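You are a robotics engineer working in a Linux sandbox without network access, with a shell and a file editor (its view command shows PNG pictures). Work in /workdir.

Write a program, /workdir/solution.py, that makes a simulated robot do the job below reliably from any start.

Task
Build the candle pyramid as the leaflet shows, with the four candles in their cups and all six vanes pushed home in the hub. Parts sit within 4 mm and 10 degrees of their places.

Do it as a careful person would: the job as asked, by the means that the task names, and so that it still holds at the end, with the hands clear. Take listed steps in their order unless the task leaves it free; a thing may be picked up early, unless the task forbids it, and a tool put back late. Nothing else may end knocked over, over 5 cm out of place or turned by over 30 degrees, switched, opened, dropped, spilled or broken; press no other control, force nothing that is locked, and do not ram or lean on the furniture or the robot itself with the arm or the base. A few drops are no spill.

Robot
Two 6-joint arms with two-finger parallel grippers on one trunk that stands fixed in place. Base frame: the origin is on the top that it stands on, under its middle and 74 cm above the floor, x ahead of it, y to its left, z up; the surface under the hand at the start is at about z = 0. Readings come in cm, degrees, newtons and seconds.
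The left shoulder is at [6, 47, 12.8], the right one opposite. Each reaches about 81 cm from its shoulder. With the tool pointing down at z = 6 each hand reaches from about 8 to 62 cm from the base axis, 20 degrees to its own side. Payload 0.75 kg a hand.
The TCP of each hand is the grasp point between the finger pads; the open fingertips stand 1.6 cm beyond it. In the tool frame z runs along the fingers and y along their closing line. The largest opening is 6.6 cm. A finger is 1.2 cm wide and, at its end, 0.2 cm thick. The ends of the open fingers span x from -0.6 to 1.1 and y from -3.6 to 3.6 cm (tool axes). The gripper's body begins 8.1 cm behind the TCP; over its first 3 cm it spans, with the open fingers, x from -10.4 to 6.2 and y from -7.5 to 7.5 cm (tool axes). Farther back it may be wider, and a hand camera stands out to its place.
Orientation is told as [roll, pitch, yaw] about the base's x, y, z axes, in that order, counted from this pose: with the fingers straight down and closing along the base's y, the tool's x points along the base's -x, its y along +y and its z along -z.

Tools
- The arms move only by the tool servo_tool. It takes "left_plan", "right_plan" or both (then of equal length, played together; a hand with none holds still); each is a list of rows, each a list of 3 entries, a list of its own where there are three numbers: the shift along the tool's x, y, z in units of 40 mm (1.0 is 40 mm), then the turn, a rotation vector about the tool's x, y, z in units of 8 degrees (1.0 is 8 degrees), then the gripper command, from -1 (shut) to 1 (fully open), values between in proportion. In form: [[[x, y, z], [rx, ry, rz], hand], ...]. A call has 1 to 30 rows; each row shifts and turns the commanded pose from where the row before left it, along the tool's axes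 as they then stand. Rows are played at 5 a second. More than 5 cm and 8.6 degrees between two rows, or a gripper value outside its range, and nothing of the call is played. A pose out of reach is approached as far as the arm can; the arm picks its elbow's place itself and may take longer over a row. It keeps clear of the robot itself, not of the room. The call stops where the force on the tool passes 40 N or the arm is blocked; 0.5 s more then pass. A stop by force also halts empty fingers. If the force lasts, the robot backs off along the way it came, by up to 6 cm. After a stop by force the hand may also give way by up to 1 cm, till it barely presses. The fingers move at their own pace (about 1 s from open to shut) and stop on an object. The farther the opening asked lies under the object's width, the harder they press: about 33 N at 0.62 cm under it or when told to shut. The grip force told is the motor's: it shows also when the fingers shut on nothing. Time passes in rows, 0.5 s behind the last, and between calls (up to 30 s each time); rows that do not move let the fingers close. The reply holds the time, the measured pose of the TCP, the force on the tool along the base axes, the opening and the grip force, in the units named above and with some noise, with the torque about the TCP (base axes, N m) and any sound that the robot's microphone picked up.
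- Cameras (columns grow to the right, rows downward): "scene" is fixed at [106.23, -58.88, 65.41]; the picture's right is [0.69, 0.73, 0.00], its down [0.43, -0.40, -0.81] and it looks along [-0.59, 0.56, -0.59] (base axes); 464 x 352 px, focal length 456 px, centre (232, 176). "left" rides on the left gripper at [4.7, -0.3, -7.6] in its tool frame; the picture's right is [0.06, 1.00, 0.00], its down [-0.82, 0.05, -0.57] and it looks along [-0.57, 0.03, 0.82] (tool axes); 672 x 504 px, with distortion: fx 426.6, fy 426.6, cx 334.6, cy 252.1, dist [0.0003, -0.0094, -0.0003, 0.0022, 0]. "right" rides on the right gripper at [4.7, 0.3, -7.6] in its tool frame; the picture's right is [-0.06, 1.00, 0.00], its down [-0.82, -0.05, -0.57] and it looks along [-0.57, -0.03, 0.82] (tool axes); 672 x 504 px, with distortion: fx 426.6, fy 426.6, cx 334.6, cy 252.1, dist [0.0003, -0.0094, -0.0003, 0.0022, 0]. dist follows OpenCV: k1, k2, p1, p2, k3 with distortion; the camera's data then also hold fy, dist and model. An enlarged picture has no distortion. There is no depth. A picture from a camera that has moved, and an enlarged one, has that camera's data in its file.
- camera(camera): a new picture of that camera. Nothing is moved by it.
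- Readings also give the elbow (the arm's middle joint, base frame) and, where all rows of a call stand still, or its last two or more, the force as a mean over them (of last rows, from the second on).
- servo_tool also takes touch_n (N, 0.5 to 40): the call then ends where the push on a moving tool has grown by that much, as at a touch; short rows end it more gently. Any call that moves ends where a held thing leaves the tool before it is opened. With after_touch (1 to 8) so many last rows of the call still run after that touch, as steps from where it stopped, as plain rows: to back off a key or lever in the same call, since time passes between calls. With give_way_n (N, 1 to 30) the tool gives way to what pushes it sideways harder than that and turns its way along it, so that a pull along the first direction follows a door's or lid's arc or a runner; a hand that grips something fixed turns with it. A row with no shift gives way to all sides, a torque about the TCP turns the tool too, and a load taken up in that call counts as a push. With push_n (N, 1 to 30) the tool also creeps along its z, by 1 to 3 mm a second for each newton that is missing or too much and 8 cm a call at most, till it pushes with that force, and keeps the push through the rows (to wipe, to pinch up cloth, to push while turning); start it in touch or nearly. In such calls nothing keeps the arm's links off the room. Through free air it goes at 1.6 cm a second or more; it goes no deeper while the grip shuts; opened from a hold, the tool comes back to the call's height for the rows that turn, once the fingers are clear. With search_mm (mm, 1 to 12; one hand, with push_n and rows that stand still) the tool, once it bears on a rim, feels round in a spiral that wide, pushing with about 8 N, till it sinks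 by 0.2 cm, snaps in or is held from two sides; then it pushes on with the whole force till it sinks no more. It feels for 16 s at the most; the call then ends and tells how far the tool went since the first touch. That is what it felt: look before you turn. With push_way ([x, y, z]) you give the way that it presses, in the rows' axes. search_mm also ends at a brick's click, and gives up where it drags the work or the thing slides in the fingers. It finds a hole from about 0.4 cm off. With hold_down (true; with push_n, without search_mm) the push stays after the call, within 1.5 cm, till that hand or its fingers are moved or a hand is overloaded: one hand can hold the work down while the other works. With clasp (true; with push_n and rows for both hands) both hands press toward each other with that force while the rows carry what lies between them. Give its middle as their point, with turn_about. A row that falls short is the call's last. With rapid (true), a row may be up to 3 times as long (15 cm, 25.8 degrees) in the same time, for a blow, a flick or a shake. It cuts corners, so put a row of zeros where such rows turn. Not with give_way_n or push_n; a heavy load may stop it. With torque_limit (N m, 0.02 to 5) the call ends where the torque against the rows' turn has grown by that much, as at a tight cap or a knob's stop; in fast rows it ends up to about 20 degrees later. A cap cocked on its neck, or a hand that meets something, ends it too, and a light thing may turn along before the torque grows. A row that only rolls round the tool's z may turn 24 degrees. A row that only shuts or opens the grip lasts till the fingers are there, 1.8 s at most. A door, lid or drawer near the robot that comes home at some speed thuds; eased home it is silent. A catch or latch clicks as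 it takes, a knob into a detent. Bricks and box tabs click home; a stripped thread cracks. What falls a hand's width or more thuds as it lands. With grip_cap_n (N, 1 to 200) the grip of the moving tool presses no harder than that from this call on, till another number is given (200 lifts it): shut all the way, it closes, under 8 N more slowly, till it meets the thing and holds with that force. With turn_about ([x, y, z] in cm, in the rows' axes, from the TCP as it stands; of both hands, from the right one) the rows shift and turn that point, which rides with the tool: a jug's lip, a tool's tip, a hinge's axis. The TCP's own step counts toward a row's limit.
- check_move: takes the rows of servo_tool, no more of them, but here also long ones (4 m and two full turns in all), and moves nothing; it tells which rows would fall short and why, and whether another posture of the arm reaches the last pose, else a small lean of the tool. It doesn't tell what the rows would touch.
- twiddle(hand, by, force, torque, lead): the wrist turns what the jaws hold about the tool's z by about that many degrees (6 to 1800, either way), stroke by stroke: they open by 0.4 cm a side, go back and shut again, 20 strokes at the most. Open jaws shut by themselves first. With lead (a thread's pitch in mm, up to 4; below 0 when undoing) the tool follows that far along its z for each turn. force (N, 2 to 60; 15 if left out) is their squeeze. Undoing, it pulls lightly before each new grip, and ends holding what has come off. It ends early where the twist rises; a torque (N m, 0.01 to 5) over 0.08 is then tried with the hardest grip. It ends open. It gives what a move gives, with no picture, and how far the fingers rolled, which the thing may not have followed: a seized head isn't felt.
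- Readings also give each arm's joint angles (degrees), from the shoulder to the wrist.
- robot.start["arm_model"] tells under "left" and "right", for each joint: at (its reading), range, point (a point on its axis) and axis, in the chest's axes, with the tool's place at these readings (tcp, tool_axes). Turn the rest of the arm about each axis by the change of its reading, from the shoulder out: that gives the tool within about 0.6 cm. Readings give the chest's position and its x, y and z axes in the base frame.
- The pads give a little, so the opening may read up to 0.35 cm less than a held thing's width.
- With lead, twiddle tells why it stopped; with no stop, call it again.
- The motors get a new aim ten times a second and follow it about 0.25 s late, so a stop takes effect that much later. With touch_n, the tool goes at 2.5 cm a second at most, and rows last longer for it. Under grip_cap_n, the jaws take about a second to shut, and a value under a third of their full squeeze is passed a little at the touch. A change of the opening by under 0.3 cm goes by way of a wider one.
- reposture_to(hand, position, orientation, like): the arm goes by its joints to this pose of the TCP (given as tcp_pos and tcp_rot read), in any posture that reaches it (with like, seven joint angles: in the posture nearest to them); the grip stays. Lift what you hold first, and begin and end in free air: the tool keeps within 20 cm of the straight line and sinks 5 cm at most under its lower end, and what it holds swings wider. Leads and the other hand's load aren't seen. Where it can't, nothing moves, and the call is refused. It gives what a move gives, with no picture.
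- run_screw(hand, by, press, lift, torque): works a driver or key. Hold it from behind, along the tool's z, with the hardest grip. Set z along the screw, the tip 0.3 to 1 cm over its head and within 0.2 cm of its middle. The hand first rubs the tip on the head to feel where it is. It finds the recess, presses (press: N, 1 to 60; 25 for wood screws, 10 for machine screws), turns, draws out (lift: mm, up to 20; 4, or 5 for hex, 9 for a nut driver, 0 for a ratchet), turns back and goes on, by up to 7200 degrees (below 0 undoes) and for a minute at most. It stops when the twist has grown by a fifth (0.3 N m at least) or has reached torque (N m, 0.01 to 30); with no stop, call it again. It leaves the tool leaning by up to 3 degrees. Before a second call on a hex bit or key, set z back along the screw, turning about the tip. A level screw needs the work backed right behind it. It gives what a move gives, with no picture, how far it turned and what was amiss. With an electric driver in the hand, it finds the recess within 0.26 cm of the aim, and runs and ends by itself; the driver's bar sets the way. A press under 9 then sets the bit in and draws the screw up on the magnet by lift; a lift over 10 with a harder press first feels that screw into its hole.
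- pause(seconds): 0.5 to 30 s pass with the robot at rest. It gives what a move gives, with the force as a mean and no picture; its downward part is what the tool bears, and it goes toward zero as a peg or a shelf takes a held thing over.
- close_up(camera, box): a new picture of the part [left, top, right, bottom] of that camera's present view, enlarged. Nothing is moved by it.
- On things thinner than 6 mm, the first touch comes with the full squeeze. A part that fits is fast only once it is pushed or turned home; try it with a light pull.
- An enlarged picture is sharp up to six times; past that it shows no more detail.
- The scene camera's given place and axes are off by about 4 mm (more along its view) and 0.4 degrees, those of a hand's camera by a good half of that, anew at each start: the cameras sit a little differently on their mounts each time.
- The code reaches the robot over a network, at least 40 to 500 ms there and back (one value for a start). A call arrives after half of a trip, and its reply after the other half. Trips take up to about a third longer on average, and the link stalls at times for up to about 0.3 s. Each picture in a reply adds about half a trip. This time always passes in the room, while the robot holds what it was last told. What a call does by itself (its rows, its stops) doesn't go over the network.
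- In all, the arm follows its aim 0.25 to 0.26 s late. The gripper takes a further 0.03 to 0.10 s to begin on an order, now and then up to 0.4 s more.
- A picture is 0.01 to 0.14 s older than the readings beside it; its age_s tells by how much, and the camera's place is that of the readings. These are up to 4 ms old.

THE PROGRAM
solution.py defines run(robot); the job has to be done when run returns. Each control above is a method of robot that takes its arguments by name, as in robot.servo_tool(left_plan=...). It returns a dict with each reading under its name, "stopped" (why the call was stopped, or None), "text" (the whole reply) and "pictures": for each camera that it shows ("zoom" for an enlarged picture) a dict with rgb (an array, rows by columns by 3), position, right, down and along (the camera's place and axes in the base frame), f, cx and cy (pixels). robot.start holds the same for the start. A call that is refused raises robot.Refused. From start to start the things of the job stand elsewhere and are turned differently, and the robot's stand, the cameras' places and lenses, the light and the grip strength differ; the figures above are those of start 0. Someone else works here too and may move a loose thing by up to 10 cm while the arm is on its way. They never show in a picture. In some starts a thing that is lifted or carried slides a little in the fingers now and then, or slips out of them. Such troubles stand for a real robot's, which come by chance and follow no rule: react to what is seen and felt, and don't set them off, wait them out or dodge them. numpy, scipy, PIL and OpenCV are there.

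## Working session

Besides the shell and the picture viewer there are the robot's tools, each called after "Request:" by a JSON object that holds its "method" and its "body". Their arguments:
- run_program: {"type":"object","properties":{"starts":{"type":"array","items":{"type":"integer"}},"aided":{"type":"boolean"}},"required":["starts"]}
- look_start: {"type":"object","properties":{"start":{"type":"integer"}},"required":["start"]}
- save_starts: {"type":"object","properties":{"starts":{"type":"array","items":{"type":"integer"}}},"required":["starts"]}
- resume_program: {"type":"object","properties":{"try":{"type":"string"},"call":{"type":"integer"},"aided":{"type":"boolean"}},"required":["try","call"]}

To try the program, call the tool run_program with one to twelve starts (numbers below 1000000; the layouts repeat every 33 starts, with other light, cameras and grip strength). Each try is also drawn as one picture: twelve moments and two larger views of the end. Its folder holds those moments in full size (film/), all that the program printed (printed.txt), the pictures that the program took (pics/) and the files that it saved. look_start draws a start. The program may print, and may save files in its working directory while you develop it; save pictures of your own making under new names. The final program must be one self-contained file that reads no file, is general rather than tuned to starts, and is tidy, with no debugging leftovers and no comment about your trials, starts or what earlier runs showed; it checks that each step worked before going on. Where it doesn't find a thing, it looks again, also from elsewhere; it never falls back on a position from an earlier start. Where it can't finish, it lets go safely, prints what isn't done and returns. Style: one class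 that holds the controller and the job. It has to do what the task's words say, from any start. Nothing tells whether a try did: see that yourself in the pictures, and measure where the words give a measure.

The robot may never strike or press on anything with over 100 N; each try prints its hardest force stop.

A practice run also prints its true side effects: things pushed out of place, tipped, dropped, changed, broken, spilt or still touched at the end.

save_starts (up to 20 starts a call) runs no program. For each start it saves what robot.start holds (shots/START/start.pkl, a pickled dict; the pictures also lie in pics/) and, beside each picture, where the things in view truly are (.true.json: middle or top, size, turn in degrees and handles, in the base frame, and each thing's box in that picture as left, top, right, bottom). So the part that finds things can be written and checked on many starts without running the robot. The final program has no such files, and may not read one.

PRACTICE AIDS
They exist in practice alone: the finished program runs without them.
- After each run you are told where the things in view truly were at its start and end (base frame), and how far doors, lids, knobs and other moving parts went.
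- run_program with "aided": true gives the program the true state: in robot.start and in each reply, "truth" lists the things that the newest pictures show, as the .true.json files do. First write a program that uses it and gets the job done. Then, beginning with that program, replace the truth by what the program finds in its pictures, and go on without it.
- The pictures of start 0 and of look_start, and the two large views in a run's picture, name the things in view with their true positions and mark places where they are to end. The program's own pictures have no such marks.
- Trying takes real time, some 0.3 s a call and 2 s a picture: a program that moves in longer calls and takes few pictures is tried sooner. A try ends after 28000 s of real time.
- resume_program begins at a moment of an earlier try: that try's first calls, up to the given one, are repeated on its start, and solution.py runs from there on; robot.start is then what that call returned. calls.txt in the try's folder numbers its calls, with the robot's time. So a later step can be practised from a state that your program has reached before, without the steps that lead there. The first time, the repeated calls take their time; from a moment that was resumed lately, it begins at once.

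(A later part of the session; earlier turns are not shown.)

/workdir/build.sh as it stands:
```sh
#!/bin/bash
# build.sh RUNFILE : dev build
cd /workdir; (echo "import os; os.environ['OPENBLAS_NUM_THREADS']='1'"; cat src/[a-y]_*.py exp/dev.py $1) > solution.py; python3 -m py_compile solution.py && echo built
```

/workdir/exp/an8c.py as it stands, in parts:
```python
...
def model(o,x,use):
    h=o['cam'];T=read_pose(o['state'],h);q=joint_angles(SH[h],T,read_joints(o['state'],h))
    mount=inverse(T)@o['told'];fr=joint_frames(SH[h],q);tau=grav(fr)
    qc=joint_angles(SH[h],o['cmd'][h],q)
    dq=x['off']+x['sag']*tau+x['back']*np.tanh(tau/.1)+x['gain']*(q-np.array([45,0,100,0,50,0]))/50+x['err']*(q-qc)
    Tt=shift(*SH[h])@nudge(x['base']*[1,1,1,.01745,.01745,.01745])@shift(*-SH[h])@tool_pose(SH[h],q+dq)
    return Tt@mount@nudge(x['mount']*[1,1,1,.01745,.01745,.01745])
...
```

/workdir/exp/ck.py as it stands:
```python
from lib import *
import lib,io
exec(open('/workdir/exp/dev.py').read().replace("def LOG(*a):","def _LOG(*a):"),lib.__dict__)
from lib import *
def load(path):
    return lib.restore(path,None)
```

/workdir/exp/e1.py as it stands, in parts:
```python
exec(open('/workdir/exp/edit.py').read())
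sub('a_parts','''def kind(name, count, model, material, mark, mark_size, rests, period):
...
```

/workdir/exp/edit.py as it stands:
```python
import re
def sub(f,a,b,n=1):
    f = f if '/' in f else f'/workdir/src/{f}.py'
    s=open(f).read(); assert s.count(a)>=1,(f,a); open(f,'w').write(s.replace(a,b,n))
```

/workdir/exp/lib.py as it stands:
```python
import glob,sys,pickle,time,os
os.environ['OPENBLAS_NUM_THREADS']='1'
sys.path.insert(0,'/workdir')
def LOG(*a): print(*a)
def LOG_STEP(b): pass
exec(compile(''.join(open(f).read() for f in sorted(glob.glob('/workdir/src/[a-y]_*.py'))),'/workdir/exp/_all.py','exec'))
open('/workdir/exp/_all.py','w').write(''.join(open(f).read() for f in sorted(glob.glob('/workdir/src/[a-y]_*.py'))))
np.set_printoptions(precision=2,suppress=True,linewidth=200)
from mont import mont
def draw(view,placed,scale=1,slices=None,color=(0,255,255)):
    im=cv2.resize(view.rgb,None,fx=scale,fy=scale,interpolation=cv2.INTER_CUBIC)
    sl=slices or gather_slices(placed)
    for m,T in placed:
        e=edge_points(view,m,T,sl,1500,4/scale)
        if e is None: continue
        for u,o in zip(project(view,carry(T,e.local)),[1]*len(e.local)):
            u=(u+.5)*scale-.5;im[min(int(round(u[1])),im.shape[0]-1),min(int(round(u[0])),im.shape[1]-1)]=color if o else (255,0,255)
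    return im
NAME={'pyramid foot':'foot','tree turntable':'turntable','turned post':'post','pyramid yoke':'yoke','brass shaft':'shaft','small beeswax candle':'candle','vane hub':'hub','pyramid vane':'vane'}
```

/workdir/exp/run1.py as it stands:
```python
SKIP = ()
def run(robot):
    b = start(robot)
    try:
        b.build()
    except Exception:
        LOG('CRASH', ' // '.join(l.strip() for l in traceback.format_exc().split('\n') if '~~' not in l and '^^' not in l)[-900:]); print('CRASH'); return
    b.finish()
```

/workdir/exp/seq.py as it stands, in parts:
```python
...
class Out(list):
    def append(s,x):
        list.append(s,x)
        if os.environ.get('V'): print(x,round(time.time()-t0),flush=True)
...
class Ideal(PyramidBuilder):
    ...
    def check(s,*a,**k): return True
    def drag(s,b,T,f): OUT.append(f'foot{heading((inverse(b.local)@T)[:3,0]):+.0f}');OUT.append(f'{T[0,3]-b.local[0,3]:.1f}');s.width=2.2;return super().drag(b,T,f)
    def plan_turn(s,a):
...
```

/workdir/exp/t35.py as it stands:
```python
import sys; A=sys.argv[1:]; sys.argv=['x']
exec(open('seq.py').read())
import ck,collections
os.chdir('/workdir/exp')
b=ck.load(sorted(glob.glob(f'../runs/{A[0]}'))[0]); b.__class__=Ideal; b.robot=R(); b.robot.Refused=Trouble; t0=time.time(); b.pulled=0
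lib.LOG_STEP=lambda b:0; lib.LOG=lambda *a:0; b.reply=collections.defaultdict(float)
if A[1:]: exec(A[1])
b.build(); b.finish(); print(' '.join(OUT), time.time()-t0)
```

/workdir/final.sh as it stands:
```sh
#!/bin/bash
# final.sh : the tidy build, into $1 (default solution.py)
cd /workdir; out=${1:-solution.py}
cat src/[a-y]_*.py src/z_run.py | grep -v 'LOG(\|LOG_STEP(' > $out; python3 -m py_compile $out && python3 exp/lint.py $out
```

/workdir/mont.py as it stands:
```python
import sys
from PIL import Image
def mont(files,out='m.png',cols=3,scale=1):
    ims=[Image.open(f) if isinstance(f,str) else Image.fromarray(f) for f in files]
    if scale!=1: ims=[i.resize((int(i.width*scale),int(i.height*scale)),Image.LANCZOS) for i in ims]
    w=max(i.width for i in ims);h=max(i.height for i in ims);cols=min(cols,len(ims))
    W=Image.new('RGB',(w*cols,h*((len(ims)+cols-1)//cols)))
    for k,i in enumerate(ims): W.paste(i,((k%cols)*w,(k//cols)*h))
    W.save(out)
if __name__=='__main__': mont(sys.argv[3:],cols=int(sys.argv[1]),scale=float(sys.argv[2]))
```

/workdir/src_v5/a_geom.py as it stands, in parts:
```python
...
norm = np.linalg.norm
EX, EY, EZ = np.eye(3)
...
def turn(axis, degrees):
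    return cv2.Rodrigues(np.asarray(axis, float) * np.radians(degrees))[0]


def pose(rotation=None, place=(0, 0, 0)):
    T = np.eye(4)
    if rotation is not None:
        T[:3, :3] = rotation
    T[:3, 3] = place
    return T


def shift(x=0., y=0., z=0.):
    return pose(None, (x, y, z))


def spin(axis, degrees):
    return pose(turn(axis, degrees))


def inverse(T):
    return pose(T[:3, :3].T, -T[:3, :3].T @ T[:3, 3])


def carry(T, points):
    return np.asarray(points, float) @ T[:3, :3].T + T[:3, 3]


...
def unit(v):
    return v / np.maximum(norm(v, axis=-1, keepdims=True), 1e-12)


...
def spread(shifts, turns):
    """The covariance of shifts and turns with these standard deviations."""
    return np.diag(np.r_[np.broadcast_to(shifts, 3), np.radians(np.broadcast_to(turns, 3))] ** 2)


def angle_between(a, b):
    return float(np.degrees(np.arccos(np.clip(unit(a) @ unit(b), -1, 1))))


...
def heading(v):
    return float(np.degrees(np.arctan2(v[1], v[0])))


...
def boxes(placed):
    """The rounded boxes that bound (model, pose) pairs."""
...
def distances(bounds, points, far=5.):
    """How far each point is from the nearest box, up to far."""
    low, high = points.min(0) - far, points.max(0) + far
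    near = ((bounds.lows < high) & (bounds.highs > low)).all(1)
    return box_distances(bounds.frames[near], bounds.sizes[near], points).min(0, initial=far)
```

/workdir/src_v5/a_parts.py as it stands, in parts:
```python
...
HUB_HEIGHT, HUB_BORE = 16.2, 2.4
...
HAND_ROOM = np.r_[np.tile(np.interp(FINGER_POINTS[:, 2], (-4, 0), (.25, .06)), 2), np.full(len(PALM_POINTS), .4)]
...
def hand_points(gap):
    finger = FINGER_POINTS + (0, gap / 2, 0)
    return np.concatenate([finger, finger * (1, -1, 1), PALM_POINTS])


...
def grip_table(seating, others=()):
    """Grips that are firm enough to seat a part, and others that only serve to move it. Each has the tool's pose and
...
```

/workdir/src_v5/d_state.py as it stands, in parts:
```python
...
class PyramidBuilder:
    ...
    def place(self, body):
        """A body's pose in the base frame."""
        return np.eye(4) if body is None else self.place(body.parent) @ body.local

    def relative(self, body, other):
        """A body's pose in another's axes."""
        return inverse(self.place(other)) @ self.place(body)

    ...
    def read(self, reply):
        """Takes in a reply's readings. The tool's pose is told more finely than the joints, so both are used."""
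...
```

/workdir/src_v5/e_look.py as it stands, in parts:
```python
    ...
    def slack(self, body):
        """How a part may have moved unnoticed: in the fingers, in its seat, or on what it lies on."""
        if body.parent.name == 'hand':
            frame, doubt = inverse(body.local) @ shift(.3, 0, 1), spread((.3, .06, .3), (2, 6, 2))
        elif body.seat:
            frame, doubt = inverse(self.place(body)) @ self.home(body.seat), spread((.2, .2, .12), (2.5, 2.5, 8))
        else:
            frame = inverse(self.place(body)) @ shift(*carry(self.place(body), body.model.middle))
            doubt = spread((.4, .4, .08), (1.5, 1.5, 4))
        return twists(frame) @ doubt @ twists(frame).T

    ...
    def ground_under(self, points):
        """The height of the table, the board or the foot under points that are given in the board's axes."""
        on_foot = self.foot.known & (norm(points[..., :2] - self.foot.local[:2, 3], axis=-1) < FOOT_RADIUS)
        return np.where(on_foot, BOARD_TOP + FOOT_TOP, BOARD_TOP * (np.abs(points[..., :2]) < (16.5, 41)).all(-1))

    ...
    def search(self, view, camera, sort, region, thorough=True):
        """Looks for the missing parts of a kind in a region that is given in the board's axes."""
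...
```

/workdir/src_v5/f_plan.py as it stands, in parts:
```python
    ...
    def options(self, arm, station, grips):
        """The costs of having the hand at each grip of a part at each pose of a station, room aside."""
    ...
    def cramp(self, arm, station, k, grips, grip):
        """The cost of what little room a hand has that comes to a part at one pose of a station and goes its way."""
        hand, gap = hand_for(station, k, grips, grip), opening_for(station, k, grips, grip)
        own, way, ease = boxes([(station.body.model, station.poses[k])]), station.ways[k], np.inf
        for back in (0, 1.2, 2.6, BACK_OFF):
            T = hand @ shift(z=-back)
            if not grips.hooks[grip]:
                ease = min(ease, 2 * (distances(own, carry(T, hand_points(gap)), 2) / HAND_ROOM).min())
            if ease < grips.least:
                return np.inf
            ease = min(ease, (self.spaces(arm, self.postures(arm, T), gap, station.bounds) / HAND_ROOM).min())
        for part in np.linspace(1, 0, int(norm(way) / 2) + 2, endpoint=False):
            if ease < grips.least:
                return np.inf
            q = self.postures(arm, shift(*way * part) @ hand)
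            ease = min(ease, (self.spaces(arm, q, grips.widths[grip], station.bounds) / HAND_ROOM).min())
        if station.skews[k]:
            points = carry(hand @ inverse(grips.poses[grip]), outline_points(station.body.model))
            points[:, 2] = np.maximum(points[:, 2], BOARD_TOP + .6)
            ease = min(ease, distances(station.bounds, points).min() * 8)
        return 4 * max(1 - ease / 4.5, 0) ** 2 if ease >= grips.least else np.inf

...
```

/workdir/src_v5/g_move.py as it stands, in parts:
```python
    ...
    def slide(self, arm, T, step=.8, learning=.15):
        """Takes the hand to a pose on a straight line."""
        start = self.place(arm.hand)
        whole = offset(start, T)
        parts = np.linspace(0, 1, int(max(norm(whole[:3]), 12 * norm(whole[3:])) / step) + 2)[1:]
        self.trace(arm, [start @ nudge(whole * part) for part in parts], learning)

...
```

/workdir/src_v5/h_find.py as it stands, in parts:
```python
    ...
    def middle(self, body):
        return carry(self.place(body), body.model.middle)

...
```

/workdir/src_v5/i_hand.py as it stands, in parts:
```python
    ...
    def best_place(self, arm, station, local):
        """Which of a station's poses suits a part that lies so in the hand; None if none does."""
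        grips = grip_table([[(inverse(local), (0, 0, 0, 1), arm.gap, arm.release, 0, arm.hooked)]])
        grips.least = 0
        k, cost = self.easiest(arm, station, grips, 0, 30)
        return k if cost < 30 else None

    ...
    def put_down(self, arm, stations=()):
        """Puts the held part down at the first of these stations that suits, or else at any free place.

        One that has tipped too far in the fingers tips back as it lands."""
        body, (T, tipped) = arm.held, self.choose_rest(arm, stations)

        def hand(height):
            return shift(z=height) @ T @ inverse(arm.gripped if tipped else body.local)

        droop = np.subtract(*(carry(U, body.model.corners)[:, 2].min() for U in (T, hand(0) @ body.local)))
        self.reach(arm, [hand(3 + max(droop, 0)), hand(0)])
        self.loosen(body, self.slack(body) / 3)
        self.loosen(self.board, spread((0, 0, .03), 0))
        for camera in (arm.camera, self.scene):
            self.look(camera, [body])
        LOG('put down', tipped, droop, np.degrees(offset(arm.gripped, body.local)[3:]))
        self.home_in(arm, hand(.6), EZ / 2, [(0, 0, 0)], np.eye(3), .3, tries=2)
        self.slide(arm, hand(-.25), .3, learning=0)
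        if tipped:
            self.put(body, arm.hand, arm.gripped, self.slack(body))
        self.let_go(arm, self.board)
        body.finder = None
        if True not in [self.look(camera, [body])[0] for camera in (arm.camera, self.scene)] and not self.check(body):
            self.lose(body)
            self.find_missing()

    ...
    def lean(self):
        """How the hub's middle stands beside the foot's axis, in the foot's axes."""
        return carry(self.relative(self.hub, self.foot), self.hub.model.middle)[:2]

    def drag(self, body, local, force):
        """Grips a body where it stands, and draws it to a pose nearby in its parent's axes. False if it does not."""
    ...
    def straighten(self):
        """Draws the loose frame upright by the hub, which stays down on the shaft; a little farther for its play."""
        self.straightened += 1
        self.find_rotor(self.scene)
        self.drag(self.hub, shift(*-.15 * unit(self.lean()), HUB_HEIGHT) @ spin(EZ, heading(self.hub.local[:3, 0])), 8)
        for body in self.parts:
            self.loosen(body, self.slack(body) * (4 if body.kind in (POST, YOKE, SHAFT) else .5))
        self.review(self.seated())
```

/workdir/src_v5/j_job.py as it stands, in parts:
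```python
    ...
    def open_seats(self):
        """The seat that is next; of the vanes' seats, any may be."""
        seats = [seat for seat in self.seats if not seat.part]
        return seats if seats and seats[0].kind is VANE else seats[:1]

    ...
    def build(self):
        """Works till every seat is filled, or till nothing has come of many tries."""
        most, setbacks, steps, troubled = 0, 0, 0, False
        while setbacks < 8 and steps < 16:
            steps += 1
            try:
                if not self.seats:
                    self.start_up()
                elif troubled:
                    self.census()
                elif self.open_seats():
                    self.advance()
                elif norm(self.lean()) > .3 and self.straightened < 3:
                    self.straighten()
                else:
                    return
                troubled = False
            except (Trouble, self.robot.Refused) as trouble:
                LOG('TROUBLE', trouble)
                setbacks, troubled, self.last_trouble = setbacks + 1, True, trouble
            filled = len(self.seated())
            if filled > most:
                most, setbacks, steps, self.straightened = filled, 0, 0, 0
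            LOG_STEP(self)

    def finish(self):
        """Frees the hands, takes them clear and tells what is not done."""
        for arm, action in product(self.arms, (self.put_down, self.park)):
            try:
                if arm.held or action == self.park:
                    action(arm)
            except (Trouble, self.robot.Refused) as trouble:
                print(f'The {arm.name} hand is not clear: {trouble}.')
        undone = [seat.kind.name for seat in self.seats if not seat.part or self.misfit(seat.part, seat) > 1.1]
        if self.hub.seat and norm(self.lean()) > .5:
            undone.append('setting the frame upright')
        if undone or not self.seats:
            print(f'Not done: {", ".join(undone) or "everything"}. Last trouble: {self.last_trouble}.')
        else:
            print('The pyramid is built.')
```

```bash
cd /workdir/exp; cat > t45.py <<'E'
from ck import *
b=self=load('../runs/036_start95/ck_0360_9.pkl')
arm=b.right;body=arm.held
for local in (body.local,arm.gripped):
    own=boxes([(body.model,local)])
    print([round((distances(own,carry(shift(z=-k),hand_points(arm.release)),2)/HAND_ROOM).min(),2) for k in (0,1.2,2.6,4)],arm.gap,arm.release)
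    print(inverse(local))
print(b.place(body))
goal=b.goal(body,b.open_seats())
grips = grip_table([[(inverse(body.local), (0, 0, 0, 1), arm.gap, arm.release, 0, arm.hooked)]]);grips.least=0
o=b.options(arm,goal,grips);print(o.costs.T)
E
python3 t45.py; grep -n "HAND_ROOM =" -B12 -A3 ../src/a_parts.py
```

```text
[np.float64(-0.13), np.float64(5.0), np.float64(5.0), np.float64(5.0)] 1.48 2.6500000000000004
[[ 0.42  0.77 -0.49  0.42]
 [ 0.49 -0.64 -0.59  0.5 ]
 [-0.77  0.   -0.64  6.03]
 [ 0.    0.    0.    1.  ]]
[np.float64(-0.17), np.float64(5.0), np.float64(5.0), np.float64(5.0)] 1.48 2.6500000000000004
[[ 0.42  0.77 -0.49  0.42]
 [ 0.49 -0.64 -0.59  0.5 ]
 [-0.76  0.   -0.64  6.04]
 [ 0.    0.    0.    1.  ]]
[[ -0.5    0.87  -0.    46.83]
 [ -0.87  -0.5    0.   -38.2 ]
 [  0.     0.     1.     2.92]
 [  0.     0.     0.     1.  ]]
[[ inf  inf  inf  inf  inf  inf  inf 3.99 1.66 0.2  1.51 3.26  inf  inf  inf  inf  inf  inf  inf  inf  inf  inf  inf  inf  inf  inf  inf  inf  inf  inf  inf  inf  inf  inf  inf  inf]]
142-
143-
144-def finger_skin(near, far, spacing):
145-    """Points on the finger at positive y, between two distances from its tip."""
146-    tip, root = np.array(FINGER)
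147-    sections = [tip + (root - tip) * distance / (tip[4] - root[4]) for distance in (near, far)]
148-    return skin(np.array([[[(s[i], s[2 + j], s[4]) for s in sections] for j in (0, 1)] for i in (0, 1)]), spacing)
149-
150-
151-# Points that stand for the gripper when it is checked against other things, and the room that each of them wants.
152-FINGER_POINTS = np.concatenate([finger_skin(0, 2.2, .6), finger_skin(2.9, 5.7, 1.2), box_skin(*KNUCKLE, 1.9)])
153-PALM_POINTS = np.concatenate([box_skin(*box, 2.3) for box in PALM])
154:HAND_ROOM = np.r_[np.tile(np.interp(FINGER_POINTS[:, 2], (-4, 0), (.25, .06)), 2), np.full(len(PALM_POINTS), .4)]
155-
156-
157-def inner_balls(xs, ys, zs):
```

```bash
cd /workdir; R=runs/036_start195/ov; python3 mont.py 4 .7 $R/0048_left.jpg $R/0053_left.jpg $R/0058_left.jpg $R/0061_left.jpg $R/0062_scene.jpg $R/0083_left.jpg $R/0084_scene.jpg runs/036_start95/ov/0360_right.jpg; grep -v "STEP" runs/036_start195/log.txt | awk -F'[][ ]' '$2>=85 && $2<=100' | cut -c1-200; sed -n 62,68p runs/036_start195/calls.txt | cut -c1-200
```

```text
[85 180s]   home_in [ 0.17  0.08 -0.54]
[87 182s]   home_in [ 0.04  0.04 -0.53]
[91 186s]   look left f427 yoke+.67>.89/z3.1/s.7
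[92 186s]   look scene f2252 yoke+.88/z2.7/s.9
[92 186s] prepare yoke 4.43 None
[92 186s] prepare hub 1.19 None
[92 186s] plan turntable right 0.29 direct
[97 209s]   look right f427 turn+.91/z.3/s.4
[98 209s]   look scene f2252 turn+.91/z.7/s.6
[98 209s] moved [ 0.01  0.02 -0.01] [ 0.11 -0.16 -0.09]
[99 211s]   home_in [-0.04  0.04  0.04]
[100 214s]   home_in [-0.02  0.21 -0.08]
62 143.1 s close_up
63 147.5 s servo_tool
64 148.3 s servo_tool
65 149.7 s servo_tool
66 151.7 s servo_tool
67 152.8 s reposture_to
68 159.5 s servo_tool
```

View /workdir/m.png

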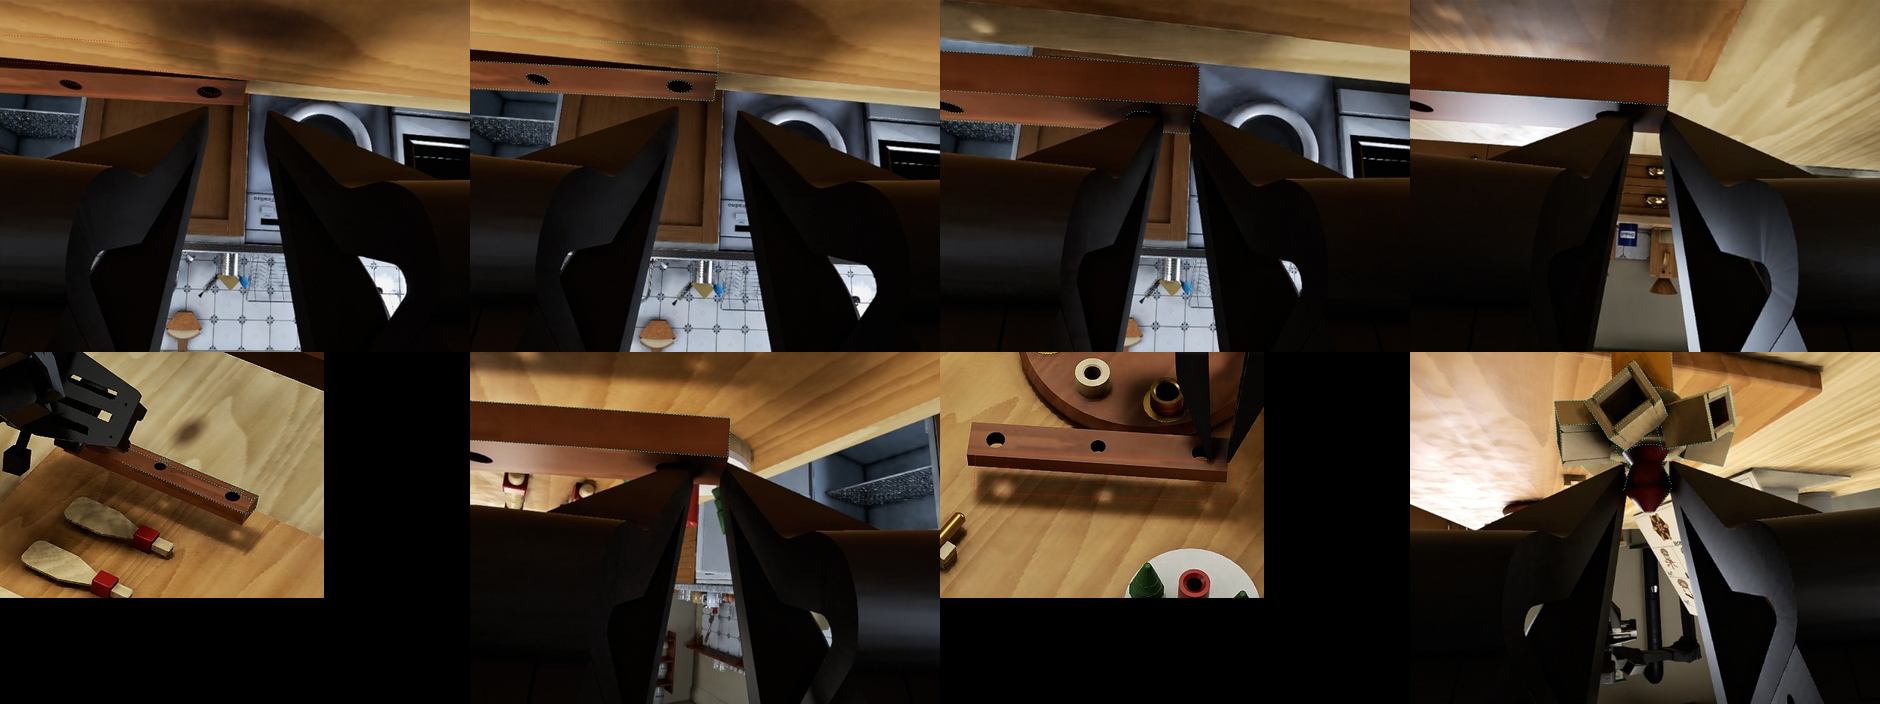

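```bash
cd /workdir/exp; cat > t46.py <<'E'
from ck import *
import re
rows=[]
for D in sorted(glob.glob('../runs/03[3-6]_start*')):
    L=open(D+'/log.txt').read().split('\n');foot=None;out=[]
    for l in L:
        m=re.search(r'TRUTH.*foot (\[[^\]]*\]) t',l)
        if m: foot=np.array(eval(m[1]))
        m=re.match(r'\[(\d+) .*TRUTH.*hub (\[[^\]]*\]) t',l)
        if m and foot is not None:
            f=glob.glob(D+f'/ck_{int(m[1]):04d}_*')
            if not f: continue
            b=load(f[0])
            if not b.hub.seat: continue
            true=(np.array(eval(m[2]))-foot)[:2]
            F=b.place(b.foot);B=b.place(b.board)
            a=F[:2,:2]@b.lean()
            d=b.middle(b.hub)-b.middle(b.foot)
            out.append([a-true,B[:2,:2]@(B[:3,:3].T@d)[:2]-true,d[:2]-true,true])
    if out:
        o=np.array(out);rows.append(o)
        print(D[8:],len(o),'foot',o[:,0].mean(0),'board',o[:,1].mean(0),'world',o[:,2].mean(0),'true last',o[-1,3],'max',norm(o[:,3],axis=1).max().round(2))
o=np.concatenate(rows);print('mean',o.mean(0),'rms',np.sqrt((o**2).mean(0)),'median abs',np.median(abs(o),0))
E
python3 t46.py; sed -n 1,110p ../src/d_state.py
```

```text
033_start47 6 foot [-0.02 -0.03] board [-0.03  0.03] world [-0.03  0.03] true last [0.3 0.5] max 0.61
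033_start51 6 foot [-0.03  0.03] board [-0.06  0.05] world [-0.06  0.05] true last [1.4 0. ] max 1.4
033_start55 6 foot [0.01 0.09] board [0.03 0.02] world [0.03 0.02] true last [ 0.9 -1.8] max 2.01
033_start56 6 foot [0.03 0.  ] board [ 0.03 -0.  ] world [ 0.03 -0.  ] true last [0.2 0.1] max 0.64
033_start58 6 foot [-0.02 -0.  ] board [-0.05  0.03] world [-0.05  0.03] true last [0.1 0.5] max 0.54
033_start62 6 foot [0.02 0.  ] board [ 0.01 -0.01] world [ 0.01 -0.01] true last [ 0.1 -0.2] max 0.22
033_start64 6 foot [0. 0.] board [-0.03  0.02] world [-0.03  0.02] true last [ 0.  -0.2] max 0.61
033_start65 6 foot [-0.01 -0.01] board [0.03 0.01] world [0.03 0.01] true last [ 0.  -0.3] max 0.72
033_start81 6 foot [-0.1   0.04] board [-0.06  0.01] world [-0.06  0.01] true last [0.3 0.4] max 0.7
033_start86 6 foot [-0.04  0.09] board [0.01 0.04] world [0.01 0.04] true last [ 1.5 -1. ] max 1.86
033_start92 6 foot [-0.01  0.02] board [ 0.01 -0.06] world [ 0.01 -0.06] true last [-0.1 -0.6] max 0.81
034_start119 6 foot [-0.04  0.03] board [-0.07  0.  ] world [-0.07  0.  ] true last [ 0.2 -0.3] max 0.5
034_start162 6 foot [-0.04  0.01] board [-0.07 -0.  ] world [-0.07 -0.  ] true last [ 0.1 -0.2] max 0.57
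034_start66 6 foot [-0.02  0.01] board [-0.05 -0.01] world [-0.05 -0.01] true last [0.3 0.1] max 0.41
034_start67 6 foot [-0.03  0.05] board [-0.04  0.05] world [-0.04  0.05] true last [0.  0.7] max 0.7
034_start68 5 foot [-0.03 -0.05] board [-0.03 -0.06] world [-0.03 -0.06] true last [0.1 0.7] max 0.71
034_start69 6 foot [-0.03 -0.05] board [-0.05 -0.06] world [-0.05 -0.06] true last [ 0.2 -0.6] max 0.63
034_start73 6 foot [-0.03  0.05] board [-0.06  0.07] world [-0.06  0.07] true last [0.3 0.6] max 0.7
034_start74 6 foot [0.03 0.07] board [-0.01  0.02] world [-0.01  0.02] true last [ 0.2 -0.3] max 0.6
034_start76 6 foot [0.06 0.  ] board [ 0.02 -0.01] world [ 0.02 -0.01] true last [-0.1 -0.2] max 0.58
034_start87 6 foot [-0.01  0.03] board [-0.05  0.06] world [-0.05  0.05] true last [ 0.  -0.2] max 0.51
035_start102 4 foot [-0.06 -0.08] board [-0.08 -0.07] world [-0.08 -0.07] true last [0.2 0.3] max 0.36
035_start114 6 foot [-0.05  0.03] board [-0.06  0.01] world [-0.06  0.01] true last [0.3 0.5] max 0.63
035_start118 6 foot [-0.02  0.02] board [-0.06  0.01] world [-0.05  0.01] true last [0.6 0.3] max 0.81
035_start137 6 foot [-0.03  0.01] board [-0.02  0.01] world [-0.02  0.01] true last [0.2 0.2] max 0.4
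035_start156 6 foot [0.   0.02] board [-0.05 -0.01] world [-0.05 -0.01] true last [0.5 0.5] max 0.71
035_start160 6 foot [0.04 0.1 ] board [0.01 0.08] world [0.01 0.08] true last [ 0.6 -0.2] max 0.63
035_start75 6 foot [0.03 0.04] board [0.   0.01] world [0.   0.01] true last [ 0.  -0.7] max 0.71
035_start78 6 foot [-0.06 -0.02] board [-0.08 -0.03] world [-0.09 -0.02] true last [0.3 0.2] max 0.58
035_start80 6 foot [-0.03  0.03] board [-0.07  0.02] world [-0.07  0.02] true last [0.7 0.3] max 0.76
035_start93 6 foot [ 0.01 -0.03] board [-0.01 -0.05] world [-0.02 -0.05] true last [0.2 0.3] max 0.54
035_start98 6 foot [0.03 0.09] board [0.02 0.06] world [0.02 0.06] true last [0.2 0.2] max 0.45
036_start102 6 foot [-0.06  0.03] board [-0.06  0.03] world [-0.06  0.03] true last [0.5 0.1] max 0.6
036_start133 6 foot [-0.01 -0.03] board [-0.02 -0.  ] world [-0.02 -0.  ] true last [0.  0.7] max 0.71
036_start134 6 foot [-0.04  0.01] board [-0.05 -0.03] world [-0.05 -0.03] true last [0.7 1.9] max 2.02
036_start140 6 foot [0.05 0.04] board [-0.01  0.05] world [-0.01  0.05] true last [0.7 0.1] max 0.73
036_start152 6 foot [0.04 0.  ] board [0.03 0.03] world [0.03 0.03] true last [ 0.3 -0.4] max 0.5
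036_start158 6 foot [ 0.02 -0.02] board [ 0.02 -0.07] world [ 0.02 -0.07] true last [-0.1 -0.6] max 0.61
036_start195 6 foot [0.04 0.05] board [-0.04  0.02] world [-0.04  0.02] true last [0.3 0.6] max 0.67
036_start70 6 foot [-0.04  0.02] board [-0.04 -0.06] world [-0.04 -0.05] true last [0.7 0.2] max 0.73
036_start79 6 foot [-0.03  0.02] board [-0.08  0.02] world [-0.08  0.02] true last [0.3 0.1] max 0.54
036_start83 6 foot [-0.02 -0.01] board [-0.05  0.02] world [-0.05  0.02] true last [ 1.6 -0.5] max 1.68
036_start99 6 foot [-0.02  0.01] board [-0.07 -0.02] world [-0.07 -0.02] true last [0.4 0.2] max 0.58
mean [[-0.01  0.02]
 [-0.03  0.01]
 [-0.03  0.01]
 [ 0.04  0.06]] rms [[0.05 0.06]
 [0.06 0.05]
 [0.06 0.05]
 [0.29 0.36]] median abs [[0.03 0.04]
 [0.04 0.03]
 [0.04 0.03]
 [0.1  0.1 ]]


# ---------------------------------------------------------------- the controller and the job

PLAY = spread(.04, .15)  # what the model of an arm leaves unexplained
BACK_OFF = 4.5  # from how far the open hand comes straight at a part
BLADE_GAP = 4.4  # the opening at which the fingers go loosely round a vane's blade
DETOUR = 4.  # the cost of putting a part down and taking it again
AWKWARD = 14.  # the cost above which a move is avoided
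SKEWS = [0] + [sign * angle for angle in (10, 18, 26, 33, 40, 47) for sign in (-1, 1)]  # of the fingers to a part
PINS = (TURNTABLE, SHAFT), (POST, YOKE), (YOKE, SHAFT), (SHAFT, HUB)  # the latter keeps the former in its seat
LIFTS = np.array([(0, -7, 3, 0, 4, 0), (0, -16, 6, 0, 10, 0), (0, -30, 12, 0, 15, 0), (0, -35, 35, 0, 0, 0)])


class Trouble(Exception):
    """A step did not work."""


class PyramidBuilder:
    """Keeps track of every body with a Kalman filter, plans and makes the moves, and does the job's steps.

    The bodies form a tree. Each has a pose in its parent's axes and six errors in the filter: shift and turn in
    its own axes, or, for an arm, the offsets of its joint readings."""

    def __init__(self, robot):
        self.robot, self.random = robot, np.random.default_rng(0)
        self.bodies, self.doubt = [], np.zeros((0, 0))
        self.scene = self.add_camera('scene', None, np.eye(4), spread((.3, .3, .6), .4))
        self.left, self.right = self.arms = [self.add_arm(name, side) for name, side in (('left', 1), ('right', -1))]
        self.board = self.add_body('board', None, shift(54), spread((3, 5, .03), (.03, .03, 1.5)), board_model())
        self.stand = self.add_body('stand', None, shift(31), PLAY, stand_model())
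        self.parts = []
        for sort in KINDS:
            for _ in range(sort.count):
                self.parts.append(self.add_body(sort.name, self.board, np.eye(4), PLAY, sort.model, sort))
        self.foot, self.hub = (self.of_kind(sort)[0] for sort in (FOOT, HUB))
        self.seats, self.refuted, self.prepared, self.wished = [], [], [], None
        self.pulled, self.straightened, self.last_trouble = 0., 0, None
        self.read(robot.start)

    # ------------------------------------------------------------ where everything is

    def add_body(self, name, parent, local, doubt, model=None, sort=None):
        size = len(self.doubt)
        body = Record(name=name, parent=parent, local=local, model=model, kind=sort, known=sort is None, arm=None,
                      seat=None, stuck_in=None, finder=None, failures=0, relays=0, shunned=[],
                      columns=slice(size, size + 6))
        self.bodies.append(body)
        self.doubt = np.pad(self.doubt, (0, 6))
        self.doubt[size:, size:] = doubt
        return body

    def add_camera(self, name, parent, carrier, doubt):
        picture = self.robot.start['pictures'][name]
        camera = self.add_body(name, parent, inverse(carrier) @ picture_pose(picture), doubt)
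        camera.lens = make_view(picture)
        return camera

    def add_arm(self, name, side):
        start = self.robot.start
        arm = Record(name=name, side=side, offsets=np.zeros(6), q=read_joints(start, name), opening=6.6,
                     held=None, release=WIDEST, bias=np.zeros(6), adrift=True,
                     shoulder=np.add(start['chest position'], start['arm_model'][name]['point'][1]))
        arm.base = self.add_body('base', None, np.eye(4), spread(.3, .4))
        arm.flange = self.add_body('flange', arm.base, np.eye(4), np.diag(np.radians([1.5, 1, 1, 3, 3, 4]) ** 2))
        arm.flange.arm = arm
        arm.hand = self.add_body('hand', arm.flange, np.eye(4), PLAY)
        arm.camera = self.add_camera(name, arm.hand, read_pose(start, name), spread((.15, .15, .5), .25))
        return arm

    def of_kind(self, sort):
        return [body for body in self.parts if body.kind is sort]

    def place(self, body):
        """A body's pose in the base frame."""
        return np.eye(4) if body is None else self.place(body.parent) @ body.local

    def relative(self, body, other):
        """A body's pose in another's axes."""
        return inverse(self.place(other)) @ self.place(body)

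    def rates(self, body):
        """How a body moves in the base frame with each of the filter's errors."""
        rates = np.zeros((6, len(self.doubt)))
        while body is not None:
            arm = body.arm
            own = joint_twists(joint_frames(arm.shoulder, arm.q + arm.offsets)) if arm else twists(body.local)
            rates[:, body.columns] = twists(self.place(body.parent)) @ own
            body = body.parent
        return rates

    def relative_rates(self, body, other):
        return twists(inverse(self.place(body))) @ (self.rates(body) - self.rates(other))

    def spot_rates(self, body, other, spot):
        """How a body moves against another at a spot, in the base frame."""
        return np.c_[np.eye(3), -cross(spot, np.eye(3)).T] @ (self.rates(body) - self.rates(other))

    def put(self, body, parent, local, doubt):
        """Forgets what was known of a body, and takes it to be here."""
        body.parent, body.local, body.known = parent, local, True
        self.doubt[body.columns] = self.doubt[:, body.columns] = 0
        self.doubt[body.columns, body.columns] = doubt

    def attach(self, body, parent):
        """From now on a body moves with this parent."""
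        change = np.eye(len(self.doubt))
        change[body.columns] = self.relative_rates(body, parent)
        self.doubt = change @ self.doubt @ change.T
        body.local, body.parent = self.relative(body, parent), parent
```

```bash
cd /workdir/exp; grep "TRUTH" ../runs/036_start83/log.txt | grep "foot \[" | tail -2 | cut -c1-100;  grep "TRUTH hub\|turn -\|turn [0-9]\|gripped hub" ../runs/036_start83/log.txt | tail -16 | cut -c1-130; python3 - <<'E'
from ck import *
for D in sorted(glob.glob('../runs/03[56]_start*')):
    fs=sorted(glob.glob(D+'/ck_*_16.pkl'))
    print(D[8:],[load(f).lean() for f in fs], [round(angle_between(load(f).place(load(f).foot)[:3,2],EZ),2) for f in fs[-1:]])
E
```

```text
[354 693s] TRUTH foot [48.5, 4.0, 2.9] t0 d[-0.2  -0.17 -0.01] | candle [43.7, -0.6, 6.4] t1 d[-0.2 
[358 695s] TRUTH foot [48.5, 4.0, 2.9] t0 d[-0.21 -0.15 -0.  ] | candle [43.8, -0.5, 5.9] t0 d[-0.27
[567 1033s] TRUTH hub [48.5, 4.0, 20.6] t1 d[-0.26 -0.15 -0.01] | vane [42.6, 5.4, 21.1] t89 d[3.78 4.28 0.11] | 
[567 1033s] turn 70.0 left
[573 1052s] turn 67.39 right
[597 1117s] TRUTH hub [49.1, 3.6, 20.6] t4 d[-0.25 -0.13  0.01] | vane [40.3, 4.1, 22.2] t79 d[-0.34 -0.16  0.02] | 
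[605 1124s] TRUTH hub [49.5, 3.6, 20.6] t4 d[-0.26 -0.16 -0.01] | vane [42.5, 4.1, 22.1] t78 d[-0.37 -0.1   0.04] | 
[611 1134s] TRUTH hub [49.2, 3.8, 20.6] t4 d[-0.24 -0.12  0.02] | vane [41.4, 4.3, 22.4] t78 d[-0.36 -0.06  0.  ] | 
[618 1140s] TRUTH hub [49.8, 3.6, 20.6] t4 d[-0.3  -0.08 -0.03] | vane [42.7, 4.1, 22.1] t79 d[-0.34 -0.09  0.  ] | 
[624 1150s] TRUTH hub [49.7, 3.6, 20.6] t5 d[-0.17 -0.15 -0.  ] | vane [41.6, 4.2, 22.4] t77 d[-0.31 -0.13 -0.08] | 
[631 1157s] TRUTH hub [49.9, 3.6, 20.6] t6 d[-0.24 -0.16 -0.03] | vane [43.3, 3.8, 22.4] t77 d[-0.32 -0.16 -0.  ] | 
[635 1161s] TRUTH hub [50.1, 3.5, 20.5] t6 d[-0.27 -0.14  0.06] | vane [44.2, 3.6, 22.2] t76 d[-0.29 -0.16 -0.02] | 
[640 1167s] TRUTH hub [50.1, 3.5, 20.5] t7 d[-0.25 -0.12  0.04] | vane [44.2, 3.6, 21.9] t81 d[-0.31 -0.17 -0.04] | 
[640 1167s] turn 60.04 right
[655 1214s] gripped hub 1.55 1.55 8.6 0
[680 1267s] TRUTH hub [49.0, 3.9, 20.6] t3 d[-0.23 -0.17  0.01] | vane [40.4, 4.5, 22.6] t79 d[-0.31 -0.23  0.01] | 
[688 1274s] TRUTH hub [49.0, 3.9, 20.6] t3 d[-0.19 -0.14  0.02] | vane [42.5, 4.3, 22.1] t79 d[-0.35 -0.08  0.03] | 
[692 1278s] TRUTH hub [49.3, 3.8, 20.6] t4 d[-0.28 -0.12  0.01] | vane [43.4, 4.2, 22.0] t79 d[-0.24 -0.09 -0.02] | 
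035_start102 [] []
035_start114 [array([0.23, 0.1 ])] [0.12]
035_start118 [array([-0.25, -0.24]), array([-0.06, -0.05])] [0.45]
035_start134 [] []
035_start137 [array([ 0.11, -0.58]), array([ 0.08, -0.06])] [0.57]
035_start156 [array([0.26, 0.26]), array([-0.02, -0.  ])] [0.15]
035_start160 [array([ 0.04, -0.09])] [0.94]
035_start75 [array([ 0.21, -0.18])] [0.17]
035_start78 [array([ 0.23, -0.02])] [0.41]
035_start80 [array([-0.31, -1.71]), array([ 0.02, -0.17])] [0.08]
035_start93 [array([0.28, 0.02])] [0.3]
035_start98 [array([ 0.61, -1.39]), array([ 0.08, -0.1 ])] [0.41]
036_start102 [array([ 0.15, -0.03])] [0.07]
036_start133 [array([-0.16, -1.33]), array([-0.03, -0.12])] [0.4]
036_start134 [array([-0.11, -0.09])] [0.41]
036_start140 [array([ 0.02, -0.37]), array([-0.01,  0.04])] [0.12]
036_start152 [array([-0.27, -0.15]), array([-0.03,  0.1 ])] [0.35]
036_start158 [array([-0.18,  0.19])] [0.22]
036_start195 [array([ 0.24, -0.43]), array([ 0.03, -0.07])] [0.42]
036_start70 [array([-0.03, -0.31]), array([0.05, 0.1 ])] [0.26]
036_start79 [array([ 0.17, -0.23])] [0.25]
036_start83 [array([-0.14, -0.19])] [0.9]
036_start95 [] []
036_start99 [array([ 0.21, -0.66]), array([ 0.1 , -0.06])] [0.28]
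```

```bash
cd /workdir; grep -v "STEP" runs/036_start70/log.txt | awk -F'[][ ]' '$2>=170 && $2<=262' | grep -v home_in | cut -c1-150;  grep -v "STEP" runs/036_start79/log.txt | awk -F'[][ ]' '$2>=272 && $2<=312' | grep -v home_in| cut -c1-150
```

```text
[172 283s]   look right f427 shaf+.78/z.9/s.9
[173 283s]   look scene f2689 shaf+.92/z1.5/s.5
[173 283s] moved [0.02 0.02 0.08] [-0.14 -0.9   0.47]
[176 288s] gripped shaft 0.68 0.8 32.6 0
[178 290s]   look right f427 shaf+.66/z1.7/s1.0
[182 305s]   look right f427 yoke+.71/z.5/s.5 shaf+.72>>>.81/z2.7/s.9
[183 305s]   look scene f1388 yoke+.93/z1.4/s.9 shaf+.71>>.76/z2.2/s1.0
[183 305s]   doubt [0.4  0.39 0.14]
[185 313s]   look left f427 yoke+.80/z1.3/s.7 shaf+.79>>.85/z2.6/s.9
[185 313s]   doubt [0.35 0.3  0.07]
[187 316s]   look left f427 yoke+.84/z1.0/s.8 shaf+.85/z1.7/s.5
[187 316s]   doubt [0.23 0.14 0.05]
[189 319s]   look left f597 yoke+.82/z1.0/s.9 shaf+.81/z2.6/s.9
[189 319s]   doubt [0.19 0.11 0.05]
[191 323s]   look left f427 yoke+.96/z1.0/s.8 shaf+.65>>.74/z1.4/s1.0
[192 323s]   look right f554 yoke+.78/z.6/s.4 shaf+.74>.81/z2.9/s.9
[193 323s]   look scene f1388 yoke+.94/z1.3/s.9 shaf+.75>>>.88/z1.5/s1.0
[193 323s]   doubt! [0.54 0.35 0.16]
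[193 323s] TROUBLE the shaft cannot be seen well enough at its seat
[206 339s]   look scene f448 foot+.85/z1.0/s.5 turn+.91/z.5/s.6 post+.93/z.5/s.4 post+.96/z.6/s.5 yoke+.96/z1.3/s.9 cand+.89/z.7/s.8 cand+.85/z.8/s.8 
[209 350s]   look right f627 yoke+.65/z.8/s.4 shaf+.80/z5.3/s1.0
[210 350s]   look scene f1380 yoke+.94/z2.7/s.9 shaf+.66>>>.85/z2.7/s1.0
[210 350s]   doubt [0.19 0.36 0.14]
[212 358s]   look left f427 yoke+.88/z2.3/s.8 shaf-.12/z1.7/s1.0
[212 358s]   doubt [0.19 0.36 0.14]
[214 361s]   look left f427 yoke+.84/z1.7/s.8 shaf-.19/z2.0/s1.0
[214 361s]   doubt [0.19 0.36 0.14]
[216 364s]   look left f598 yoke+.87/z1.5/s.8 shaf+.14>>.79/z5.6/s1.0
[216 364s]   doubt [0.12 0.28 0.1 ]
[218 369s]   look left f427 yoke+.96/z1.8/s.9 shaf+.28>>>.80/z1.9/s1.0
[219 369s]   look right f625 yoke-.56/z1.0/s.5 shaf+.59>>.79/z3.9/s1.0
[220 369s]   look scene f1381 yoke+.95/z1.3/s.9 shaf+.70>>>.90/z1.4/s1.0
[220 369s]   doubt! [0.72 1.01 0.5 ]
[220 369s] TROUBLE the shaft cannot be seen well enough at its seat
[234 388s]   look scene f448 foot+.84/z1.1/s.5 turn+.91/z.5/s.6 post+.93/z.4/s.5 post+.96/z.7/s.5 yoke+.96/z1.3/s.9 cand+.87/z.9/s.8 cand+.83/z1.0/s.7
[236 397s]   look right f427 shaf+.67/z3.0/s.9
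[237 397s]   look scene f2692 shaf+.53>>.71/z2.0/s.9
[237 397s] put down False 0.0 [ 1.79  2.96 20.49]
[242 405s]   look right f427 shaf+.89/z1.8/s.8
[243 405s]   look scene f2688 shaf+.63>>>.79/z.8/s.9
[243 405s] plan shaft right 1.35 direct
[246 416s]   look right f427 shaf+.75/z.7/s.8
[247 416s]   look scene f2689 shaf+.93/z3.1/s.5
[247 416s] moved [-0.09  0.03 -0.1 ] [-0.31 -0.06 -2.07]
[250 421s] gripped shaft 0.68 0.8 32.5 0
[252 422s]   look right f427 shaf+.62>>.83/z1.7/s1.0
[255 434s]   look right f427 shaf+.81/z1.3/s1.0
[256 434s]   look scene f1400 yoke+.95/z1.1/s.9 shaf+.95/z3.2/s1.0
[256 434s]   doubt [0.19 0.24 0.08]
[258 441s]   look left f589 yoke+.92/z1.1/s.8 shaf+.92/z1.9/s.8
[258 441s]   doubt [0.09 0.11 0.05]
[260 443s]   look left f594 yoke+.93/z.8/s.8 shaf+.92/z1.4/s.9
[260 443s]   doubt [0.08 0.1  0.04]
[262 449s]   look left f645 yoke+.94/z1.2/s.9 shaf+.96/z2.0/s.8
[262 449s]   doubt [0.07 0.09 0.04]
[262 449s] TRUTH yoke [45.0, -0.4, 16.1] t0 d[-0.02  0.01 -0.05] | shaft [44.1, -0.8, 26.5] t174 d[-0.01 -0.02 -0.03] | 
[275 476s] peck candle 1.3 [0.61 0.06] [0.2, 0.6, 3.0]
[276 476s]   look right f427 foot+.81/z.8/s.2 cand+.84/z.9/s.9
[277 476s]   look scene f2899 foot+.81/z.6/s.4 cand+.85/z1.0/s.4
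[278 476s]   look left f809 foot+.71/z1.7/s.3 cand+.94/z.9/s.2
[278 476s]   doubt [0.06 0.07 0.05]
[278 476s] TRUTH foot [49.0, -0.3, 2.9] t0 d[-0.05 -0.27 -0.03] | candle [44.2, 4.1, 6.6] t2 d[-0.11 -0.26  0.07] | 
[278 476s] seen [0.72 0.1 ]
[280 479s]   look right f427 foot+.81/z.4/s.2 cand+.86/z.4/s.9
[281 479s]   look scene f2900 foot+.82/z.8/s.4 cand+.61>>>.89/z.2/s.4
[282 479s]   look left f815 foot+.72/z.5/s.3 cand?.87/z.3/s.2
[282 479s]   doubt [0.32 0.25 0.23]
[284 484s]   look left f655 foot+.76/z1.0/s.3 cand?1.00/z.1/s.1
[284 484s]   doubt [0.32 0.26 0.23]
[286 487s]   look left f823 foot+.70/z.6/s.4 cand?1.00/z.1/s.1
[286 487s]   doubt [0.32 0.26 0.23]
[288 490s]   look left f1021 foot+.72/z.5/s.4 cand?1.00/z.1/s.1
[288 490s]   doubt [0.32 0.26 0.23]
[290 494s]   look left f1024 foot+.70/z.6/s.4 cand?.92/z1.0/s.3
[290 494s]   doubt! [0.32 0.26 0.23]
[291 496s] TROUBLE the candle cannot be seen well enough at its seat
[303 510s]   look scene f484 foot+.90/z.2/s.5 turn+.83/z.4/s.4 post+.88/z.7/s.4 post+.90/z.6/s.5 yoke+.94/z1.2/s.8 shaf+.92/z.3/s.5 cand+.81/z.2/s.5 c
[306 524s]   look right f427 foot+.80/z.9/s.2 cand+.89/z.6/s1.0
[307 524s]   look scene f2900 foot+.83/z1.3/s.4 cand+.93/z.6/s.8
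[307 524s]   doubt [0.14 0.2  0.09]
[309 529s]   look left f784 foot+.65/z.4/s.2 cand?1.00/z.8/s.2
[309 529s]   doubt [0.13 0.19 0.08]
[311 532s]   look left f780 foot+.71/z.4/s.4 cand+1.00/z1.2/s.3
[311 532s]   doubt [0.04 0.07 0.05]
[311 532s] TRUTH foot [49.0, -0.3, 2.9] t0 d[-0.03 -0.24 -0.02] | candle [44.1, 4.5, 8.2] t2 d[-0.07 -0.27 -0.05] | 
```

```bash
cd /workdir/exp; cat > e6.py <<'E'
exec(open('/workdir/exp/edit.py').read())
sub('f_plan','''            if not grips.hooks[grip]:
                ease = min''','''            if grips.least and not grips.hooks[grip]:
                ease = min''')
sub('i_hand','''        grips.least = 0
''','''        grips.least = 0  # the part is in the hand already, so any room will do
''')
sub('i_hand','''        """How the hub's middle stands beside the foot's axis, in the foot's axes."""
        return carry(self.relative(self.hub, self.foot), self.hub.model.middle)[:2]
''','''        """How the hub's middle stands beside the plumb line through the foot's."""
        return (self.middle(self.hub) - self.middle(self.foot)) * (1, 1, 0)
''')
sub('i_hand','''        self.drag(self.hub, shift(*-.15 * unit(self.lean()), HUB_HEIGHT) @ spin(EZ, heading(self.hub.local[:3, 0])), 8)
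''','''        foot, facing = self.place(self.foot), heading(self.place(self.hub)[:3, 0])
        upright = pose(turn(EZ, facing), foot[:3, 3] + HUB_HEIGHT * EZ - .15 * unit(self.lean()))
        self.drag(self.hub, inverse(foot) @ upright, 8)
''')
sub('j_job','elif norm(self.lean()) > .3 and self.straightened < 3:','elif norm(self.lean()) > .22 + .03 * self.straightened and self.straightened < 3:')
sub('j_job','if self.hub.seat and norm(self.lean()) > .5:','if self.hub.seat and norm(self.lean()) > .4:')
sub('i_hand','''        self.slide(arm, hand(-.25), .3, learning=0)
        if tipped:''','''        landed = self.place(arm.hand)[2, 3] > hand(1)[2, 3]
        if not landed:
            self.slide(arm, hand(-.25), .3, learning=0)
        if tipped:''')
sub('e_look','''            frame = inverse(self.place(body)) @ shift(*carry(self.place(body), body.model.middle))
            doubt = spread((.4, .4, .08), (1.5, 1.5, 4))
''','''            frame = inverse(self.place(body)) @ shift(*self.middle(body))
            uneven = body is not self.foot and np.ptp(self.ground_under(carry(body.local, body.model.corners)))
            doubt = spread((.4, .4, .25), (5, 5, 4)) if uneven else spread((.4, .4, .08), (1.5, 1.5, 4))
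''')
E
python3 e6.py; grep -n "slack(" ../src/*.py | grep -v "def slack" | cut -c1-150; grep -h "put down" -A3 ../runs/03[4-6]*/log.txt | grep home_in | awk '{print $NF}' | tr -d ']' | sort -g | tr '\n' ' '
```

```text
../src/e_look.py:98:        self.loosen(body, share * self.slack(body))
../src/e_look.py:112:                result = self.try_fit(view, camera, body, slack=scale * self.slack(body))
../src/h_find.py:41:        self.loosen(hub, self.slack(hub) + spread(0, (0, 0, 10)))
../src/h_find.py:46:                fits = [self.try_fit(view, camera, vane, slack=self.slack(vane) / 2) for vane in self.rotor()]
../src/h_find.py:128:            self.loosen(body, self.slack(body) / 4)
../src/h_find.py:136:            self.loosen(body, self.slack(body))
../src/i_hand.py:11:        self.loosen(body, self.slack(body) / 3)
../src/i_hand.py:102:        self.loosen(body, self.slack(body) / 3)
../src/i_hand.py:112:            self.put(body, arm.hand, arm.gripped, self.slack(body))
../src/i_hand.py:288:            self.loosen(body, self.slack(body) * (4 if body.kind in (POST, YOKE, SHAFT) else .5))
../src/j_job.py:161:            self.loosen(foot, self.slack(foot))
        -0.56 -0.55 -0.54 -0.54 -0.53 -0.47 -0.47 -0.37 -0.37 -0.31 -0.25 -0.23 -0.21 -0.21 -0.18 -0.16 -0.16 -0.15 -0.14 -0.12 -0.11 -0.09 -0.09 -0.08 -0.07 -0.06 -0.05 -0.03 -0.02 -0.02 -0.01 -0.01 0.01 0.01 0.01 0.01 0.03 0.04 0.04 0.05 0.05 0.05 0.06 0.06 0.07 0.07 0.08 0.09 0.09 0.11 0.14 0.19 0.21 0.25 0.32 0.69 0.69 
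```

```bash
cd /workdir/exp; python3 - <<'E'
s=open('seq.py').read()
s=s.replace("s.width=2.2;return","s.width=2.2 if b is s.foot else 1.55;return")
open('seq.py','w').write(s)
E
(timeout 500 python3 t35.py '036_start95/ck_0360*' 'b.width=1.55;b.right.tries=0' 2>&1 | tail -3) & (timeout 500 python3 t35.py '036_start83/ck_0697*' 'print(b.lean())' 2>&1 | tail -3); wait; cd ..; ./build.sh exp/run1.py; ./final.sh /tmp/final.py | tail -2; rm -rf runs/0[012]*/ov runs/03[0-3]*/ov; df -h . | tail -1
```

```text
[ 0.46 -0.18  0.  ]
The pyramid is built.
foot+0 0.2 0.08685731887817383
The pyramid is built.
vaL0 vaL0 vaL1 +70 vaL1 +70 vaL0 +70 vaL0 5.835354566574097
built
unused fields []
2616 lines; long: []
/dev/vda        252G  8.6G   73G  11% /
```

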